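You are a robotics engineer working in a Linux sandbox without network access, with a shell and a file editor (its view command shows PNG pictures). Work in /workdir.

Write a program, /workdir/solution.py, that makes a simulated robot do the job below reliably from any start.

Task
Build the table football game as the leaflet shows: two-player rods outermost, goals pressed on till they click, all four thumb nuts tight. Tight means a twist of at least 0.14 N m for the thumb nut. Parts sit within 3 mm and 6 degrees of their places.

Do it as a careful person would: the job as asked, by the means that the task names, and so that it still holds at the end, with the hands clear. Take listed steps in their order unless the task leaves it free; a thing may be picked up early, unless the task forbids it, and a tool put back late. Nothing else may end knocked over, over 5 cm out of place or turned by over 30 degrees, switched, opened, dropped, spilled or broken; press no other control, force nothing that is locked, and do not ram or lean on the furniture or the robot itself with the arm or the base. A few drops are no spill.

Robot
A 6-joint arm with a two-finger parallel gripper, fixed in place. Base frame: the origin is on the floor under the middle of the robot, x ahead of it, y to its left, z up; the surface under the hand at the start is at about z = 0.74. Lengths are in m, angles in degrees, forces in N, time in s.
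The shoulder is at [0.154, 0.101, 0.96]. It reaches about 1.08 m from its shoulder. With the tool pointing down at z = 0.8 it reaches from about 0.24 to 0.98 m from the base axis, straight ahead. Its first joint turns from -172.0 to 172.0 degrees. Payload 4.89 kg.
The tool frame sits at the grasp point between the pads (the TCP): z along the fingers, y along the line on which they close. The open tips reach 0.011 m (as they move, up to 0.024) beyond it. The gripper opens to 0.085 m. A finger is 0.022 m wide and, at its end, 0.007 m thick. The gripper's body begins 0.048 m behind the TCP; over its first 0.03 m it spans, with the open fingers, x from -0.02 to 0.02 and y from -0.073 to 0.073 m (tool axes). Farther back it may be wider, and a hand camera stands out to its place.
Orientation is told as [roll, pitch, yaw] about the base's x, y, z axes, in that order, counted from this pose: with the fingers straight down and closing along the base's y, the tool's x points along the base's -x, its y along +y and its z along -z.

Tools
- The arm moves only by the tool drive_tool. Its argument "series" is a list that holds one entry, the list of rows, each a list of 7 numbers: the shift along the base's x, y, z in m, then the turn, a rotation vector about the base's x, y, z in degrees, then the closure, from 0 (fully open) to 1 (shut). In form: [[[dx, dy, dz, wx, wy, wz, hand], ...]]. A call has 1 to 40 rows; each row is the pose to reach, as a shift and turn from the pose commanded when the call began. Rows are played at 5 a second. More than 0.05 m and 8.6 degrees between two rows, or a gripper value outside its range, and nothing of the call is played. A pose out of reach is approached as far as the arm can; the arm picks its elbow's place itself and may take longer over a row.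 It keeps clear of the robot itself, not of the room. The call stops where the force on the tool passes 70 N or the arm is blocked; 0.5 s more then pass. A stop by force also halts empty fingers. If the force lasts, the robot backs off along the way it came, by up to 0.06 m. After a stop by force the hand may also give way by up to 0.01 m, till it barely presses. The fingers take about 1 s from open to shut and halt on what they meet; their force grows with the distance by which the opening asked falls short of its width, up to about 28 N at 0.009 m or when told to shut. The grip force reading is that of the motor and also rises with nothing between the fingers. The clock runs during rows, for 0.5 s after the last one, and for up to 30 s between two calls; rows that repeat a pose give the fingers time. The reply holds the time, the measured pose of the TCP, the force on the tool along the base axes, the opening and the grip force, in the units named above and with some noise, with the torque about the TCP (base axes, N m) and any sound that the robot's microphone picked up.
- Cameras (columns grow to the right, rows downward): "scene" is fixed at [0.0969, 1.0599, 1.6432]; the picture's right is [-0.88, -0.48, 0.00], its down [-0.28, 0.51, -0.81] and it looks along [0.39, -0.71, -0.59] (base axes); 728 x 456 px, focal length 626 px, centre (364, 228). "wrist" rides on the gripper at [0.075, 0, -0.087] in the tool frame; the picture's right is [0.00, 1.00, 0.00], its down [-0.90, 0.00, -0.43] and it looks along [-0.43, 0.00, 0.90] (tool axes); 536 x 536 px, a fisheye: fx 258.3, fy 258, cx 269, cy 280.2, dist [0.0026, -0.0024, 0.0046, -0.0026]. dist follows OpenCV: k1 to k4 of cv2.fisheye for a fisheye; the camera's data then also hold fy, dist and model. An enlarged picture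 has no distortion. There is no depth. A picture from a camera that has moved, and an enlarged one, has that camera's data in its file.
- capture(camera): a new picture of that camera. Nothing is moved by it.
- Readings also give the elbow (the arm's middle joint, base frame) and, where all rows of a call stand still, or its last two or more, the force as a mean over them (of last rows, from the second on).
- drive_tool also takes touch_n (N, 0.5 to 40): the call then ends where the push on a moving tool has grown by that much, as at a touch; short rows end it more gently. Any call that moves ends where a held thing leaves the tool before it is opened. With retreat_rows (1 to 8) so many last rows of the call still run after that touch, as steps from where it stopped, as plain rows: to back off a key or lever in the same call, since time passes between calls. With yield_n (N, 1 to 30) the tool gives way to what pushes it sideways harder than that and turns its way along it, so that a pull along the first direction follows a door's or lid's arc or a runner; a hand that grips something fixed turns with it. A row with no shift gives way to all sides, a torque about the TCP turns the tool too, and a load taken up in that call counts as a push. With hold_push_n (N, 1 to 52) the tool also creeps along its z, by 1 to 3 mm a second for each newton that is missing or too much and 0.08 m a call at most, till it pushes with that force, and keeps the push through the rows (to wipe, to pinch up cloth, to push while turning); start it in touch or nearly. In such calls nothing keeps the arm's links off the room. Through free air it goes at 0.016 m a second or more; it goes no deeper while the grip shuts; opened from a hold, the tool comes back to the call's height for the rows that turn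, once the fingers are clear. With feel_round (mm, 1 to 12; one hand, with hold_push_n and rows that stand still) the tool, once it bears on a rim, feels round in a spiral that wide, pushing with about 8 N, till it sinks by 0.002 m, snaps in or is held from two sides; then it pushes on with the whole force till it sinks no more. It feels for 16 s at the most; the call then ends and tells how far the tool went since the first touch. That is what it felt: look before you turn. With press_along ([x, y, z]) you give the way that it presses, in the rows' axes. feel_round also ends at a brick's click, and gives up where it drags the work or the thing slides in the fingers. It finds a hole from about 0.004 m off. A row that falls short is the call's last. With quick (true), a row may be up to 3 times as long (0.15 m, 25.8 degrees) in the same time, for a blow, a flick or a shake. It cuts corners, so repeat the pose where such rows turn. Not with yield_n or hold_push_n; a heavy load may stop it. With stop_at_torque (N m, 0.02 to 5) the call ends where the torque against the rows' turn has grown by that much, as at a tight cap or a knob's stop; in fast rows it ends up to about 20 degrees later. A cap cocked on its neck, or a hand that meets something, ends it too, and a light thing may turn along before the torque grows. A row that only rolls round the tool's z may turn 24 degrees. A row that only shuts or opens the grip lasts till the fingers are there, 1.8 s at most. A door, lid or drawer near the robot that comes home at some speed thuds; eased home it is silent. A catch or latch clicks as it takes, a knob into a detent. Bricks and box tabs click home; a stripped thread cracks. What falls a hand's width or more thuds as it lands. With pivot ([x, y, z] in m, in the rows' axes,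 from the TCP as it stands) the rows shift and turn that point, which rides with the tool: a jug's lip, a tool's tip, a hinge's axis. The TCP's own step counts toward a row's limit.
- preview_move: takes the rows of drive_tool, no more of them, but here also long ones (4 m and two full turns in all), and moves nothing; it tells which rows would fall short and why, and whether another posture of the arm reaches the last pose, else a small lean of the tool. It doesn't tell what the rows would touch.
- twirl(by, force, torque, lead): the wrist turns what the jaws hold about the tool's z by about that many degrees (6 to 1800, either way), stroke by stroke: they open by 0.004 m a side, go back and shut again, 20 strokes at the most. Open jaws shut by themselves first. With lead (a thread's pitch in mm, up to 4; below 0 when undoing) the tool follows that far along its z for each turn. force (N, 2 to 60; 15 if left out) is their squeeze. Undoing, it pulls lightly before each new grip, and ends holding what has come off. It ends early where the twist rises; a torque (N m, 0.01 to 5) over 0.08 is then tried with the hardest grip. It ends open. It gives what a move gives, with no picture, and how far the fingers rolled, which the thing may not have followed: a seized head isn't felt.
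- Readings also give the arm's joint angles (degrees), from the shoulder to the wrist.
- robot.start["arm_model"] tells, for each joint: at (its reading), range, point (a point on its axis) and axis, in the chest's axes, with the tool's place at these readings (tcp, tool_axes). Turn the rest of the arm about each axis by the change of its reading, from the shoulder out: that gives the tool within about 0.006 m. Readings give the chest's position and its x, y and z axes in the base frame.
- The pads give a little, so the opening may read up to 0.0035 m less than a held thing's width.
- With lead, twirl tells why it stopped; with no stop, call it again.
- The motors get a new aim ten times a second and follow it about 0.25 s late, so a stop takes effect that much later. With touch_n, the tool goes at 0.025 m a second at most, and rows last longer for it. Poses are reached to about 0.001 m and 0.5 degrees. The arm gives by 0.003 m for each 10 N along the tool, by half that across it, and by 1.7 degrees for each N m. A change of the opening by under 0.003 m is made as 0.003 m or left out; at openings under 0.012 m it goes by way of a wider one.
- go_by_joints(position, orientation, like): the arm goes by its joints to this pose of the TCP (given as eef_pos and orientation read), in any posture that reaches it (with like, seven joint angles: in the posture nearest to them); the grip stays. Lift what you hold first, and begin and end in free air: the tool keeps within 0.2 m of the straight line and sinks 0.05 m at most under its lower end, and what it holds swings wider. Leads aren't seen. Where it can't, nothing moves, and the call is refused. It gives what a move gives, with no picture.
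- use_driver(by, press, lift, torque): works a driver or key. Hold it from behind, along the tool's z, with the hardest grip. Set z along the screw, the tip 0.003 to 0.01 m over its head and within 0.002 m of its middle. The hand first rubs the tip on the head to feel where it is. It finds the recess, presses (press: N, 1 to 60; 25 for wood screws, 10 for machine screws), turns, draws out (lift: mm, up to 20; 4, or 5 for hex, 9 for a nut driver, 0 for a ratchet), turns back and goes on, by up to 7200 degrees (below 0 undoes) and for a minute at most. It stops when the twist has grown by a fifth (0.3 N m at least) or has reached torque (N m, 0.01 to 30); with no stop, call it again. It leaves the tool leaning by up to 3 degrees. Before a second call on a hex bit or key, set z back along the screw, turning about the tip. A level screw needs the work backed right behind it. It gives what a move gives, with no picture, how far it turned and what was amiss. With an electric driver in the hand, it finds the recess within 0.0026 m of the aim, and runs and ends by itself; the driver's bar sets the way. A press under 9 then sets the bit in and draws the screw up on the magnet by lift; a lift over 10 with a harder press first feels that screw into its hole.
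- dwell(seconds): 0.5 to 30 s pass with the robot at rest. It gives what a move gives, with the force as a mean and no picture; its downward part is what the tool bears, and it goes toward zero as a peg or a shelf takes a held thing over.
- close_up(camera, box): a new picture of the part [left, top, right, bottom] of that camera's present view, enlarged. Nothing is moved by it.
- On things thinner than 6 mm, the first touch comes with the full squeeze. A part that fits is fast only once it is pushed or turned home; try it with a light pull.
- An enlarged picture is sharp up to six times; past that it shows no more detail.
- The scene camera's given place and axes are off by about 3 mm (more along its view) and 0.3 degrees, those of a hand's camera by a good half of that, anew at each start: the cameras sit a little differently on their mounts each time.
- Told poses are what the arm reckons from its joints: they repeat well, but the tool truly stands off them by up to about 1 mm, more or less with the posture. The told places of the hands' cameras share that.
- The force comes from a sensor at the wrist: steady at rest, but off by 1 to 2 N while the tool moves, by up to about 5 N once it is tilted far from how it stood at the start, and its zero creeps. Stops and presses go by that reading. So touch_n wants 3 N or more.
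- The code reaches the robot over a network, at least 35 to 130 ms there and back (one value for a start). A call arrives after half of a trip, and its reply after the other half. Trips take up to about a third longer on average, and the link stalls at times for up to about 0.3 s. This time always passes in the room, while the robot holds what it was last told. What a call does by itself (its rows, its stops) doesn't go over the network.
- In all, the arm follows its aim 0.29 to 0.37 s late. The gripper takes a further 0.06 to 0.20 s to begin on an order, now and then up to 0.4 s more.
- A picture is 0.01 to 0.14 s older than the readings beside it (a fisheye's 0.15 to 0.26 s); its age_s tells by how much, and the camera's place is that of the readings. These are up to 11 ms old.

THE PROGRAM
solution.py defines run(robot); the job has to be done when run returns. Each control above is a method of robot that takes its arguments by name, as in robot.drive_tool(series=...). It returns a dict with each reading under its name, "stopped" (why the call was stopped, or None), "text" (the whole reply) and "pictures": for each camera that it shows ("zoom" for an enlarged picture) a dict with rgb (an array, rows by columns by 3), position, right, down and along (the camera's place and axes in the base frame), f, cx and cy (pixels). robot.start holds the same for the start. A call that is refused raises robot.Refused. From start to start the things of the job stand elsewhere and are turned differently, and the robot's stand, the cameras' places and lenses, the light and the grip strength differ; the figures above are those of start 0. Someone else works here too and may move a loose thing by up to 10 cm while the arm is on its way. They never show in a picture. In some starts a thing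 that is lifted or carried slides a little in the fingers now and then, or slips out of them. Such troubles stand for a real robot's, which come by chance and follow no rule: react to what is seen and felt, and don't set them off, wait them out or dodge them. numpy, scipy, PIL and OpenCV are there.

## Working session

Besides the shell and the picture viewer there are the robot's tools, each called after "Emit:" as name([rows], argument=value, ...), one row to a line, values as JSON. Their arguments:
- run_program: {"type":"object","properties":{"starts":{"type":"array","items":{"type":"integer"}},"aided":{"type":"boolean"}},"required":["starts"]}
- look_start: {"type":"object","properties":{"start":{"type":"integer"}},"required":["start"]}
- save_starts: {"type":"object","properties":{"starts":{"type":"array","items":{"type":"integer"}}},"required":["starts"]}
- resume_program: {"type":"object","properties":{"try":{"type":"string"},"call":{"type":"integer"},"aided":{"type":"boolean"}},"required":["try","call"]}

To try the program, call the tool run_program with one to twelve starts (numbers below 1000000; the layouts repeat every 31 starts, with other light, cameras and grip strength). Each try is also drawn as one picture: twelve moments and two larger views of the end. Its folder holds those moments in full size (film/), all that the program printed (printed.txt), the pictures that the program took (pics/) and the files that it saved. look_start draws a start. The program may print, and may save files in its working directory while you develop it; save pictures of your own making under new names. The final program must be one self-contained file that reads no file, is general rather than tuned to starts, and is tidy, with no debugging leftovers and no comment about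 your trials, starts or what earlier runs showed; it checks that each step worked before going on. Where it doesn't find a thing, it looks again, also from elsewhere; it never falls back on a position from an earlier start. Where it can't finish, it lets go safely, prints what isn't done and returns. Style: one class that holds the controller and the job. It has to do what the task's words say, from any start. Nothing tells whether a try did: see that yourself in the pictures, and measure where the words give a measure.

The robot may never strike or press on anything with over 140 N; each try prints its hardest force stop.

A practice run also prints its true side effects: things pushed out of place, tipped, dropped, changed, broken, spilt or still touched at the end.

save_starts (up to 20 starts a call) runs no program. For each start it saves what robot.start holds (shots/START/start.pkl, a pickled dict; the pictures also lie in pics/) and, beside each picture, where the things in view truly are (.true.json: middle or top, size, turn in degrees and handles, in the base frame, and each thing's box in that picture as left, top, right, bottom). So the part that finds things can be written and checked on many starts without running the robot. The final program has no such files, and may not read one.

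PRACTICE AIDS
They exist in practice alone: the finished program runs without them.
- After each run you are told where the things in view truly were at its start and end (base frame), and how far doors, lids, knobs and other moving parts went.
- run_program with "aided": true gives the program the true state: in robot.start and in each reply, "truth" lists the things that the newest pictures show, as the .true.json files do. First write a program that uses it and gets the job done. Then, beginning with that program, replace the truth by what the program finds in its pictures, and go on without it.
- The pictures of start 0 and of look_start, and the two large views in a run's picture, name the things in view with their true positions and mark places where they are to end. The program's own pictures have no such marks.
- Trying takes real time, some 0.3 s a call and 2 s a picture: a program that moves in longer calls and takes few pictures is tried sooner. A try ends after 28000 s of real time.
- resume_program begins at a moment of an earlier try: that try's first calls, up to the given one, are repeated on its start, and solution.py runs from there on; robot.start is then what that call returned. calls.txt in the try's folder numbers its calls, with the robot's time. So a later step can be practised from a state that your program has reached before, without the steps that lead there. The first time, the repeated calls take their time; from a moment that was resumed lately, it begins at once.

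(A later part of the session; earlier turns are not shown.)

```bash
cd /workdir && sed -n 330,640p src/f_control.py
```

```text
            else:
                self.forget(part)
                part, views = self.search_for(part.name, part.shape, part.pose[:3, 3]), []
        raise Trouble('it is not seen clearly')

    def pick(self, part, goal):
        """Takes the part, if it can be done in a way that suits the goal."""
        part, grasp, views = self.approach(part, goal)
        above = grasp.tool @ shift(z=-0.06)
        self.drive(path(self.aim, above, 0.01, 3) + path(above, grasp.tool, 0.005, 3), touch_n=7)
        try:
            if apart(self.tool(), grasp.tool)[0] > 3 * MM:
                raise Trouble('the fingers met something')
            view = self.look()
            pose, share, count = fit_resting(view, part.shape, part.pose, self.known(part), 3 * MM)
            if count > 25 and (share < 0.45 or np.linalg.norm((pose - part.pose)[:2, 3]) > 4 * MM):
                raise Trouble('it is no longer between the fingers')
            self.width = grasp.width
            self.set_fingers(0)
            if not self.holding():
                self.set_fingers(grasp.opening)
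                raise Trouble('the fingers did not get it')
        except Trouble:
            self.move(grasp.hover)
            raise
        x, _, z = (inverse(self.tool()) @ part.pose - grasp.held)[:3, 3]
        turned = inverse(part.pose) @ right_way_round([view, *views], part.shape, part.pose, self.known(part))
        self.load, self.held = part, shift(x, 0, z) @ grasp.held @ turned

    def let_go(self):
        part, self.load = self.load, None
        part.pose = self.tool() @ self.held
        self.set_fingers(min(self.width + 0.01, FULL_OPENING))
        self.move(self.aim @ shift(z=-0.07), 0.012)

    def free_spots(self, part):
        """Upright poses of the part on the bare table, the nearest first."""
        others = self.known(part)
        room = cv2.distanceTransform(np.uint8(self.bare), cv2.DIST_L2, 3) * CELL
        places = sorted(itertools.product(np.arange(0.36, 0.88, 0.03), np.arange(-0.6, 0.61, 0.03)),
                        key=lambda place: np.linalg.norm(place - part.pose[:2, 3]))
        places = [place for place in places if 0.38 < np.linalg.norm(place - FIRST_JOINT[:2]) < 0.82]
        for place, yaw in itertools.product(places, range(0, part.shape.period or 1, 45)):
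            spot = shift(*place, TABLE) @ turn('z', yaw) @ part.shape.stand
            cells = ((carry(spot, part.shape.skin)[:, :2] - PLAN_CORNER) / CELL).astype(int)
            near_game = (np.abs(carry(inverse(self.pitch.pose) @ spot, part.shape.skin)[:, :2]) < 0.21).all(1)
            if (room[cells[:, 1], cells[:, 0]].min() > 0.02 and not near_game.any()
                    and all(gap(part.shape, spot, *other, 0.035) >= 0.035 for other in others)):
                yield spot

    def set_aside(self):
        """Stands the load on the table, where it can be taken anew."""
        part = self.load
        spots = (self.setting(part, spot, self.held, self.width, self.known(part), False)
                 for spot in self.free_spots(part))
        spot = next((spot for spot in spots if spot is not None), None)
        if spot is None:
            raise Trouble('there is no room to set it down')
        self.travel(shift(z=0.015) @ spot @ inverse(self.held))
        if self.move(shift(z=-0.035) @ self.aim, 1.5 * MM, touch_n=4):
            raise Trouble('it did not meet the table')
        self.let_go()
        part.pose = spot

    # ------------------------------------------------------------ fitting

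    def over(self, seat, height):
        """The tool's pose that holds the load so high over the seat."""
        return self.pitch.pose @ shift(z=height) @ seat @ inverse(self.held)

    def height_over(self, seat):
        return (inverse(self.pitch.pose) @ self.tool() @ self.held)[2, 3] - seat[2, 3]

    def borne(self):
        """Whether something holds the load up, at its middle or at an end."""
        felt = self.wrench() - self.zero
        return felt[2] > 2 or np.linalg.norm(felt[3:5]) > 0.2

    def eased(self):
        """The commanded pose, having given way sideways to the guides that the load runs in."""
        felt = self.wrench() - self.zero
        if np.linalg.norm(felt[:2]) < 1.5 and abs(felt[5]) < 0.12:
            return self.aim
        return shift(*felt[:2] * 0.15 * MM) @ about(self.aim[:3, 3], felt[5] * 1.7) @ self.aim

    def wiggle(self, size):
        """Rubs the load round on what it bears on, so that it finds its way in."""
        middle, poses = (self.aim @ self.held)[:3, 3], []
        for k in range(1, 17):
            angle, reach = k * np.pi / 4, size * min(k / 6, 1, (16 - k) / 5)
            twist = np.degrees(0.7 * reach / max(self.load.shape.radius, 0.05)) * np.sin(1.5 * angle)
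            poses.append(shift(reach * np.cos(angle), reach * np.sin(angle)) @ about(middle, twist) @ self.aim)
        self.drive(poses + poses[-1:] * 2)

    def lower(self, seat, entry, floor):
        """Feels the load down its guides till it bears, no higher than the floor over its seat."""
        snags = []
        for _ in range(70):
            height = self.height_over(seat)
            if height < -8 * MM:
                raise Trouble('it met nothing at its seat')
            if not self.borne():
                stride = 4 * MM if entry - 0.012 > height > 6 * MM else 2.2 * MM
                self.move(shift(z=-stride) @ self.eased(), stride / 2, rest=2)
            elif height < floor * (1 + 0.2 * len(snags)):
                return
            else:
                snags = [earlier for earlier in snags if earlier < height + 4 * MM] + [height]
                if len(snags) > 5:
                    break
                self.wiggle((1 + 0.5 * len(snags)) * MM)
        raise Trouble('it does not go in')

    def line_up(self, seat):
        """Measures the load and the board, and brings the load just over its guides."""
        kind = self.kinds[self.load.name]
        self.travel(self.over(seat, max(kind.entry + 0.012, 0.075 - seat[2, 3] - kind.shape.low[2])))
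        self.zero = self.wrench()
        view = self.look()
        self.measure_load(view)
        self.measure_board(view)
        aside = seat @ shift(x=-kind.stand_off)
        way = [self.aim, self.over(aside, self.height_over(seat) - 4 * MM), self.over(aside, kind.entry + 3 * MM)]
        poses = route(way, 4 * MM, 3) + route([way[-1], self.over(seat, kind.entry + 1.5 * MM)], 2 * MM, 3)
        if not self.drive(poses + poses[-1:] * 2, touch_n=7) and self.height_over(seat) > kind.entry + 6 * MM:
            raise Trouble('something is in its way')

    def is_fast(self):
        """Tries the load with a light pull."""
        start = self.tool()[2, 3]
        for _ in range(30):
            self.move(shift(z=0.7 * MM) @ self.eased(), rest=2)
            pull = self.zero[2] - self.wrench()[2]
            if pull > 2.2:
                self.move(shift(z=-pull * GIVE) @ self.aim)
                return True
            if self.tool()[2, 3] > start + 2.5 * MM:
                break
        return False

    def press_home(self, seat):
        """Presses the goal on its pins till it clicks."""
        clicked, push = False, 0
        while not clicked and push < 32 and self.height_over(seat) > -4 * MM:
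            self.move(shift(z=-1.5 * MM) @ self.eased(), rest=4)
            clicked = re.search('heard.*(snap|click)', self.reading['text'])
            push = self.wrench()[2] - self.zero[2]
        self.move(shift(z=push * GIVE) @ self.aim, rest=2)
        if not clicked and not self.is_fast():
            raise Trouble('it does not click')

    def start_thread(self):
        """Turns the nut on to its thread without letting go."""
        stud = carry(self.tool() @ self.held, self.load.shape.middle)
        poses = [shift(z=-angle / 360 * MM) @ about(stud, -angle) @ self.aim
                 for angle in np.linspace(0, ROLL_LIMIT - 5 - roll_of(self.aim), 24)]
        self.drive(poses + poses[-1:] * 2, quick=True)
        if not self.is_fast():
            raise Trouble('it has not caught its thread')

    def is_tight(self):
        """Grips the nut, and measures the twist that it bears."""
        start, zero, twist = self.aim, self.wrench()[5], 0
        self.set_fingers(0)
        while twist < 0.75 * self.NUT_TORQUE and apart(start, self.aim)[1] < 8:
            self.move(self.aim @ turn('z', 1), rest=2)
            twist = self.wrench()[5] - zero
        self.set_fingers(0.03)
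        self.move(start)
        return twist >= 0.75 * self.NUT_TORQUE

    def tighten(self, seat):
        """Runs the nut down its stud till it is tight."""
        nut, self.load = self.load, None
        stud = carry(self.tool() @ self.held, nut.shape.middle)
        on_rail = (self.pitch.pose @ seat)[2, 3] + tip_reach(self.width)
        self.set_fingers(0.03)
        for _ in range(8):
            height = np.clip(self.aim[2, 3], on_rail + 4 * MM, on_rail + 7 * MM)
            self.move(tool_pose([*stud[:2], height], heading(-self.aim[:, 0])))
            self.order(self.robot.twirl, by=1800, force=15, torque=self.NUT_TORQUE, lead=1.0)
            self.aim = self.tool()
            if self.reading['width'] < self.width / 2:
                self.forget(nut)
                raise Trouble('it has left its stud')
            if self.reading['stopped'] and self.is_tight():
                return self.move(shift(z=0.05) @ self.aim, 0.012)
        raise Failure('a thumb nut does not get tight')

    def fit_in(self, seat):
        """Sets the load into its seat and makes sure that it sits."""
        part, kind = self.load, self.kinds[self.load.name]
        self.line_up(seat)
        self.lower(seat, kind.entry, kind.bears)
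        if 'nut' in part.name:
            self.start_thread()
            self.tighten(seat)
        elif 'goal' in part.name:
            self.press_home(seat)
            self.let_go()
        else:
            self.let_go()
            view = self.look()
            self.measure_board(view)
            views = itertools.chain([view], (self.look_at(part.pose[:3, 3], 0.2, yaw) for yaw in (90, -90)))
            if not any(self.sits(part, seat, view) for view in views):
                raise Trouble('it does not sit in its place')
        part.pose, part.seat = self.pitch.pose @ seat, seat

    # ------------------------------------------------------------ the job

    def loose(self, name):
        return [thing for thing in self.things if thing.name == name and thing.seat is None]

    def on_board(self, thing):
        place = carry(inverse(self.pitch.pose) @ thing.pose, thing.shape.middle)
        return (np.abs(place[:2]) < self.pitch.shape.high[:2]).all()

    def recover(self):
        """Brings the hand into free air after a mishap, and finds a part that it has lost."""
        lost = self.load if self.load and not self.holding() else None
        if lost:
            self.load, place = None, (self.tool() @ self.held)[:3, 3]
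            self.forget(lost)
        start = self.aim
        self.move(within_reach(shift(z=0.03) @ start), 0.005, rest=2)
        if self.load and self.zero[2] - self.wrench()[2] > 7:
            self.move(start, 0.005)
            self.let_go()
        if lost:
            self.search_for(lost.name, lost.shape, place)

    def persist(self, attempt, subject):
        """Repeats the attempt until it succeeds, recovering from each mishap."""
        mishap = False
        for _ in range(12):
            try:
                if mishap:
                    mishap = False
                    self.recover()
                if attempt(subject):
                    return
            except Trouble as trouble:
                print(f'{subject.name}: {trouble}')
                mishap = True
        raise Failure(f'{subject.name}: giving up')

    def do_step(self, step):
        """Fetches a part and fits it, or stands it aside for a better hold. Returns whether it sits."""
        goal = self.pitch.pose @ step.seat
        if self.load is None:
            parts = self.loose(step.name) or [self.search_for(step.name, self.kinds[step.name].shape)]
            parts = [part for part in parts if self.on_board(part)] or parts
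            self.pick(min(parts, key=lambda part: getattr(self.plan(part, goal), 'cost', np.inf)), goal)
            step.tries = 0
        part, step.tries = self.load, step.tries + 1
        goal = self.setting(part, goal, self.held, self.width, self.known(part))
        if goal is None or step.tries > 3:
            self.set_aside()
        else:
            self.fit_in(inverse(self.pitch.pose) @ goal)
            step.part = part
        return step.part is not None

    def make_room(self, step):
        """Moves a part of this later step away if the game would grow over it. Returns whether none is left."""
        game = [(self.kinds[one.name].shape, self.pitch.pose @ one.seat) for one in self.steps if one.part is None]
        for part in self.loose(step.name) if self.load is None else ():
            if any(gap(part.shape, part.pose, *other, 0.08) < 0.08 for other in game):
                now, later = (getattr(self.plan(part, more=more), 'cost', np.inf) for more in ((), game))
                if later > now + 0.9:
                    self.pick(part, None)
                    break
        if self.load is None:
            return True
        self.set_aside()
        return False

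    def retire(self):
        """Sets down what is still in the hand, and takes the hand clear."""
        for _ in range(3):
            try:
                if self.load and self.holding():
                    self.set_aside()
                self.load = None
                self.move(within_reach(shift(z=0.1) @ self.aim))
                return
            except Trouble as trouble:
                print(trouble)

    def build(self):
        try:
            self.survey()
            for step in self.steps[:2]:
                self.persist(self.do_step, step)
            for step in self.steps[12:]:
                self.persist(self.make_room, step)
            for step in self.steps[2:]:
                self.persist(self.do_step, step)
        except (Trouble, Failure) as failure:
            print(failure)
        self.retire()
        print('Not done:', [step.name for step in self.steps if step.part is None])


def run(robot):
    TableFootball(robot).build()
```

```bash
cd /workdir/dev && ls && cat ed.py hook.py t1.py mock.py build.sh sm.sh ln.sh rv.py; ls /workdir; ls /workdir/runs 2>/dev/null | tail -30
```

```text
__pycache__
_all.py
a.png
a.txt
b.txt
build.sh
calbase.py
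col.py
col2.py
col3.py
dims.py
dims2.py
ed.py
ex.py
flip.py
flip2.py
hook.py
lg.sh
lib.py
ln.sh
m.png
m1.png
m2.png
m3.png
m4.png
mock.py
mont.py
o_1.png
o_10.png
o_11.png
o_13.png
o_2.png
o_3.png
o_4.png
o_5.png
o_6.png
o_7.png
o_8.png
o_9.png
p2.py
p3.py
picks.py
props.py
reachmap.py
resume.txt
rv.py
s1.py
s2.py
s3.py
sm.sh
sol_017.py
sol_018.py
sol_019.py
src_019
st
sv.py
sv2.py
t1.py
t2.py
t_survey.py
tr.py
truth.py
vis.py
def sub(f,a,b):
    s=open(f).read(); assert s.count(a)==1,(f,a,s.count(a)); open(f,'w').write(s.replace(a,b))
def between(f,a,b,new):
    s=open(f).read(); assert s.count(a)==1,(a,s.count(a)); i=s.index(a); j=s.index(b,i+1) if b else len(s); open(f,'w').write(s[:i]+new+s[j:])
A,B,C,D,E,F=['/workdir/src/'+n for n in ('a_geometry.py','b_models.py','c_vision.py','d_search.py','e_arm.py','f_control.py')]
H='/workdir/dev/hook.py'
"""Development logging: wraps the robot and the fit."""
import time,re,pickle,sys,numpy as np,cv2
from scipy.spatial.transform import Rotation
LOG=None; N=[0]; T=[0.0]
def log(*a):
    global LOG
    if LOG is None: LOG=open('log.txt','w')
    print(*a,file=LOG,flush=True)
def show(p): return '(%.1f %.1f %.1f | %.2f %.2f %.2f)'%(*p[:3,3]*1000,*Rotation.from_matrix(p[:3,:3]).as_euler('xyz',degrees=True))
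class Spy:
    def __init__(s,r): s.r=r; s.start=r.start; s.Refused=r.Refused; s.n=0
    def __getattr__(s,k):
        f=getattr(s.r,k)
        def g(**a):
            s.n+=1
            try: x=f(**a)
            except Exception as e: log('#%d'%s.n,k,'REFUSED',e); raise
            o={q:v for q,v in a.items() if q!='series'}
            if k in('capture','close_up'): log('#%d'%s.n,k,o); return x
            t=x['text']; extra=[l for l in t.split('\n') if not re.match(r'(mean force|joints allow|stopped in|time|eef_pos|orientation|force|ft_torque|width|finger_force|joint angles|elbow|chest)',l) and l.strip()]
            log('#%d t%.1f'%(s.n,x['time']),k[:5],len(a['series'][0]) if 'series' in a else '',o or '',[round(v*1000,1) for v in x['eef_pos']],x['orientation'],'F',x.get('mean force',x['force']),'T',x['ft_torque'],'w%.1f'%(x['width']*1000),'g%.0f'%x['finger_force'],'STOP '+x['stopped'][:70] if x['stopped'] else '',' '.join(extra)[:400])
            return x
        return g
def install(G):
    C=G['TableFootball']
    def wrap(name,after=None):
        f=getattr(C,name,None)
        if f is None: return
        def g(self,*a,**k):
            log('>',name,*[getattr(x,'name','') for x in a])
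            r=f(self,*a,**k)
            if after: after(self,a,r)
            return r
        setattr(C,name,g)
    last={}
    look=C.look
    def mylook(self,*a,**k):
        v=look(self,*a,**k); N[0]+=1; last['v']=v; last['n']=N[0]; log('  view',N[0]); return v
    C.look=mylook
    def draw(self,items,v=None):
        v=v or last['v']; s=1.6
        im=cv2.resize(v.rgb[:,:,::-1].astype(np.uint8),None,fx=s,fy=s,interpolation=cv2.INTER_CUBIC)
        for t in items:
            e=G['visible_edges'](v,t.shape,t.pose,self.known(t),most=300)
            for u in (G['project'](v,G['carry'](t.pose,e[:,:3]))+.5)*s-.5:
                cv2.circle(im,(int(round(u[0]*16)),int(round(u[1]*16))),12,(0,255,255),-1,cv2.LINE_AA,4)
        cv2.imwrite('v%03d.jpg'%last['n'],im)
    fit=G['fit']; fits=[]
    def myfit(*a,**k):
        r=fit(*a,**k); fits.append(r); del fits[:-40]; return r
    G['fit']=myfit
    def sh(pose=None):
        r=fits[-1] if pose is None else min(fits,key=lambda r:np.abs(r[0][:3,3]-pose[:3,3]).sum())
        return 'share %.2f n %d'%r[1:]
    def a_survey(s,a,r):
        log('  correction',show(s.correction),'back',s.back)
        for t in s.things: log('  ',t.name,show(t.pose))
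        save(s)
    wrap('survey',a_survey)
    wrap('locate',lambda s,a,r:(log('   found' if r else '   NOTFOUND',show(a[0].pose),sh(a[0].pose)),draw(s,[a[0]])))
    ml=C.measure_load
    def myml(s,view):
        before=s.held; pickle.dump({'name':s.load.name,'held':before,'tool':s.tool(),'width':s.reading['width'],'view':{k:(v.astype(np.uint8) if k=='rgb' else v) for k,v in vars(view).items() if k not in('hiders','maps')}},open('load%03d.pkl'%N[0],'wb'))
        try: ml(s,view)
        finally:
            d=s.held[:3,3]-before[:3,3]; r=np.degrees(G['motion_of'](s.held@G['inverse'](before))[3:])
            log('   held',show(s.held),sh(s.load.pose),'slid %.1f %.1f %.1f | %.1f %.1f %.1f'%(*d*1000,*r)); draw(s,[s.load])
    C.measure_load=myml
    fr=G['fit_resting']
    def myfr(view,shape,pose,known,reach=0.005):
        r=fr(view,shape,pose,known,reach)
        if sys._getframe(1).f_code.co_name=='pick': log('   preclose',show(r[0]),'share %.2f n %d'%r[1:])
        return r
    G['fit_resting']=myfr
    wrap('measure_board',lambda s,a,r:(log('   board',show(s.pitch.pose),sh()),draw(s,[s.pitch]+([s.load] if s.load else []))))
    wrap('sits',lambda s,a,r:(log('   off',show(G['inverse'](s.pitch.pose@a[1])@fits[-1][0]),sh(),r),draw(s,[s.pitch,a[0]])))
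    wrap('search_for',lambda s,a,r:(log('   SEARCHED',show(r.pose),sh(r.pose)),draw(s,[r])))
    wrap('lower',lambda s,a,r:log('   bears at %.1f'%(1000*s.height_over(a[0]))))
    wrap('is_tight',lambda s,a,r:log('   tight',r))
    for n in ('is_fast','start_thread','pick','do_step','fit_in','let_go','tighten','press_home','set_aside','recover','calibrate','wiggle'): wrap(n)
    init=G['Trouble'].__init__
    G['Trouble'].__init__=lambda s,*a:(init(s,*a),log('TROUBLE',*a))[0]
    done=C.do_step
    def mystep(self,step):
        r=done(self,step); r and save(self); return r
    C.do_step=mystep
def save(g):
    n=g.robot.n
    st={'aim':g.aim,'opening':g.opening,'correction':g.correction,'table':g.table,'things':[{k:v for k,v in vars(t).items() if k!='shape'} for t in g.things],'bare':g.bare,'back':g.back,'steps':[next((i for i,t in enumerate(g.things) if t is s.part),None) for s in g.steps]}
    pickle.dump(st,open('state%d.pkl'%n,'wb')); log('SAVED',n,'cpu %.0f'%time.process_time())
def restore(G,g,f):
    st=pickle.load(open(f,'rb'))
    for k in ('aim','opening','correction','table','bare','back'): setattr(g,k,st[k])
    P={'board':'pitch_model','leaflet':'leaflet_model','rod rack':'rod_rack_model','wall rack':'wall_rack_model','tray':'tray_model','peg board':'peg_board_model'}
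    g.things=[G['Record'](**t,shape=G[P[t['name']]]() if t['name'] in P else g.kinds[t['name']].shape) for t in st['things']]
    g.pitch=g.things[0]
    for s,i in zip(g.steps,st['steps']): s.part=None if i is None else g.things[i]
    g.robot.n=int(re.findall(r'\d+',f)[-1])


def run(robot):
    import sys; sys.path.insert(0,'/workdir/dev'); import hook
    hook.install(globals())
    g=TableFootball(hook.Spy(robot))
    if robot.start['time']>1:
        hook.restore(globals(),g,open('/workdir/dev/resume.txt').read().strip())
        g.survey=lambda:None; step=g.do_step; g.do_step=lambda s:s.part or step(s)
    g.build()
"""Control flow and planning against a kinematic stand-in, from a saved survey."""
from lib import *
import hook
class Mock:
    class Refused(Exception): pass
    def __init__(s,aim):
        s.pose=aim; s.w=0.085; s.n=0; s.g=None; s.F=0; s.start=s.rep(); s.seat=None; s.rows=0; s.tw=0
    def rep(s,**k):
        o=Rotation.from_matrix((s.pose@inverse(DOWN))[:3,:3]).as_euler('xyz',degrees=True)
        return dict({'eef_pos':list(s.pose[:3,3]),'orientation':list(o),'force':[0,0,s.F],'ft_torque':[0,0,0],'width':s.w,'stopped':None,'text':'heard: snap','time':0},**k)
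    def drive_tool(s,series,quick=False,**k):
        rows=np.array(series[0]); assert 1<=len(rows)<=40; s.rows+=len(rows); s.n+=1
        prev=s.pose; base=s.pose
        for r in rows:
            p=small_motion(np.r_[0,0,0,np.radians(r[3:6])])@base; p[:3,3]=base[:3,3]+r[:3]
            d,a=apart(prev,p); assert d<=0.05*(3 if quick else 1) and a<=8.6*(3 if quick else 1),(d,a); prev=p
            if not reachable(p,175.5) and wrist_of(p[:3,3],p[:3,2])[1]>ARM_LENGTH-0.008 or abs(roll_of(p))>175: print('   unreachable row',show(p),roll_of(p))
            if quick and not s.g.has_room(p,max(s.w,0.085*(1-r[6])),s.g.known(s.g.load),-0.003,s.g.load): print('   collides',show(p))
        s.pose=p; w=0.085*(1-rows[-1,6])
        s.w=s.g.width if w==0 else w
        s.F=5 if s.seat is not None and s.g.load and (inverse(s.g.pitch.pose)@s.pose@s.g.held)[2,3]<s.seat[2,3]+0.0005 else 0
        if k.get('touch_n')==4: s.pose=shift(z=0.02)@p; return s.rep(stopped='touch')
        return s.rep()
    def twirl(s,by,**k): s.w=0.03; return s.rep(**{'fingers rolled':by,'stopped':'twist' if by>200 else None})
def go(f,verbose=False):
    st=pickle.load(open(f,'rb')); m=Mock(st['aim']); g=TableFootball(m); m.g=g
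    hook.restore(globals(),g,f); g.survey=lambda:None
    g.look=lambda:None; g.measure_load=lambda v:None; g.measure_board=lambda v:None
    def loc(p,v): return True
    g.locate=loc; g.start_thread=lambda:None; g.is_tight=lambda:True; g.is_fast=lambda:True
    globals()['fit_resting']=None
    import lib; lib.fit_resting=lambda v,s,p,*a:(p,1,0); lib.right_way_round=lambda v,s,p,*a:p
    def sits(p,seat,v): p.pose=g.pitch.pose@seat; return True
    g.sits=sits
    low=g.lower
    def lower(seat,*a): m.seat=seat; low(seat,*a); m.seat=None
    g.lower=lower
    notes=[]
    pick=g.pick
    def mypick(part,goal):
        pick(part,goal); t=np.degrees(np.arccos(-g.aim[2,2])); c=np.linalg.norm(carry(g.held,part.shape.heart)[:2])
        if t>3: notes.append('%s lean %.0f'%(part.name,t))
    g.pick=mypick
    sa=g.set_aside
    def mysa(): p=g.load; sa(); notes.append('aside %.2f,%.2f'%tuple(p.pose[:2,3]))
    g.set_aside=mysa
    step=g.do_step; g.do_step=lambda s:s.part or step(s)
    t0=time.time(); g.build(); print(f,'%.0fs'%(time.time()-t0),m.n,'calls',*notes,sep=' | ')
if __name__=='__main__':
    for f in sys.argv[1:]: go(f)
#!/bin/bash
# build.sh [tail file] : concatenates the sources (and an optional test tail) into solution.py
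cd /workdir; cat src/*.py $1 > solution.py
#!/bin/bash
# sm.sh run : one line per event of note
for r in "$@"; do echo "== $r: $(grep -c SAVED runs/$r/log.txt) saved"; awk '/^> do_step/{s=$3" "$4" "$5} /^#[0-9]/{n=$1} /TROUBLE|SEARCHED|NOTFOUND|REFUSED|tight False|^> set_aside/{print NR, n, s":", $0}' runs/$r/log.txt | sed 's/  */ /g' | cut -c1-150; done
#!/bin/bash
# ln.sh run from to [width]: compact log between line numbers
sed -n "$2,$3p" /workdir/runs/$1/log.txt | grep -v -E "capture|^> (measure_|locate|let_go|pick|fit_in|check|sits|lower)" | sed "s/, / /g; s/'//g; s/ drive / /; s/{quick: True}/q/; s/  */ /g; s/{touch_n: \([0-9]*\)}/t\1/; s/ g4[0-9]//; s/ g0//; s/STOP stopped in row/STOP/; s/: the force on.*//; s/ t[0-9]*\.[0-9] / /" | cut -c1-${4:-170}
"""Views and events of a finished run."""
from lib import *
import re,hook
def events(run):
    d='/workdir/runs/%s/'%run; st=sorted(glob.glob(d+'state*.pkl'),key=lambda f:int(re.findall(r'\d+',f)[-1]))
    corr=pickle.load(open(st[0],'rb'))['correction'] if st else np.eye(4)
    pics=sorted(f for f in glob.glob(d+'pics/*_wrist.png') if not os.path.basename(f).startswith('000'))
    out=[]; step=''; tool=None; n=0; state=None
    for l in open(d+'log.txt'):
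        m=re.match(r'#\d+ t[\d.]+ .*?\[([-\d., ]+)\] \[([-\d., ]+)\] F.* w([\d.]+)',l)
        if m: tool=shift(*np.array(eval(m[1]))*MM)@turn('xyz',*eval(m[2]))@DOWN; w=float(m[3])*MM
        if l.startswith('> do_step'): step=l[10:].strip()
        if l.startswith('SAVED'): state=d+'state%s.pkl'%l.split()[1]
        if l.startswith('  view'): n=int(l.split()[1])
        m=re.match(r'\s+(found|NOTFOUND|preclose|held|off|board|SEARCHED) \(([-\d. ]+)\|([-\d. ]+)\)',l)
        if m and n:
            p=shift(*np.array(m[2].split(),float)*MM)@turn('xyz',*np.array(m[3].split(),float))
            out.append(Record(kind=m[1],pose=p,step=step,n=n,tool=tool,w=w,state=state,pic=pics[n-1] if n<=len(pics) else None,corr=corr,line=l.strip(),run=run))
    return out
def view_at(e):
    j=json.load(open(e.pic[:-4]+'.json')); j['rgb']=cv2.imread(e.pic)[:,:,::-1]
    v=view_of(j,e.corr); v.hiders=[(TableFootball.hand(e.w,False),e.tool)]; return v
class Dummy:
    start={'eef_pos':[.4,0,1],'orientation':[0,0,0],'force':[0,0,0],'ft_torque':[0,0,0],'width':.085}
_g=[None]
def game(state):
    if _g[0] is None: _g[0]=TableFootball(Dummy())
    hook.restore(globals(),_g[0],state); return _g[0]
def rng(s): return range(s) if isinstance(s,int) else s
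dev
pics
runs
shots
solution.py
src
start0
014_start2
014_start3
014_start4
015_start0
015_start2
016_start0
017_start11
017_start3
017_start4
017_start5
017_start6
017_start7
017_start8
017_start9
018_start10
018_start11
018_start12
018_start13
018_start5
018_start6
018_start7
018_start9
019_start10
019_start11
019_start14
019_start15
019_start16
019_start17
019_start18
019_start9
```

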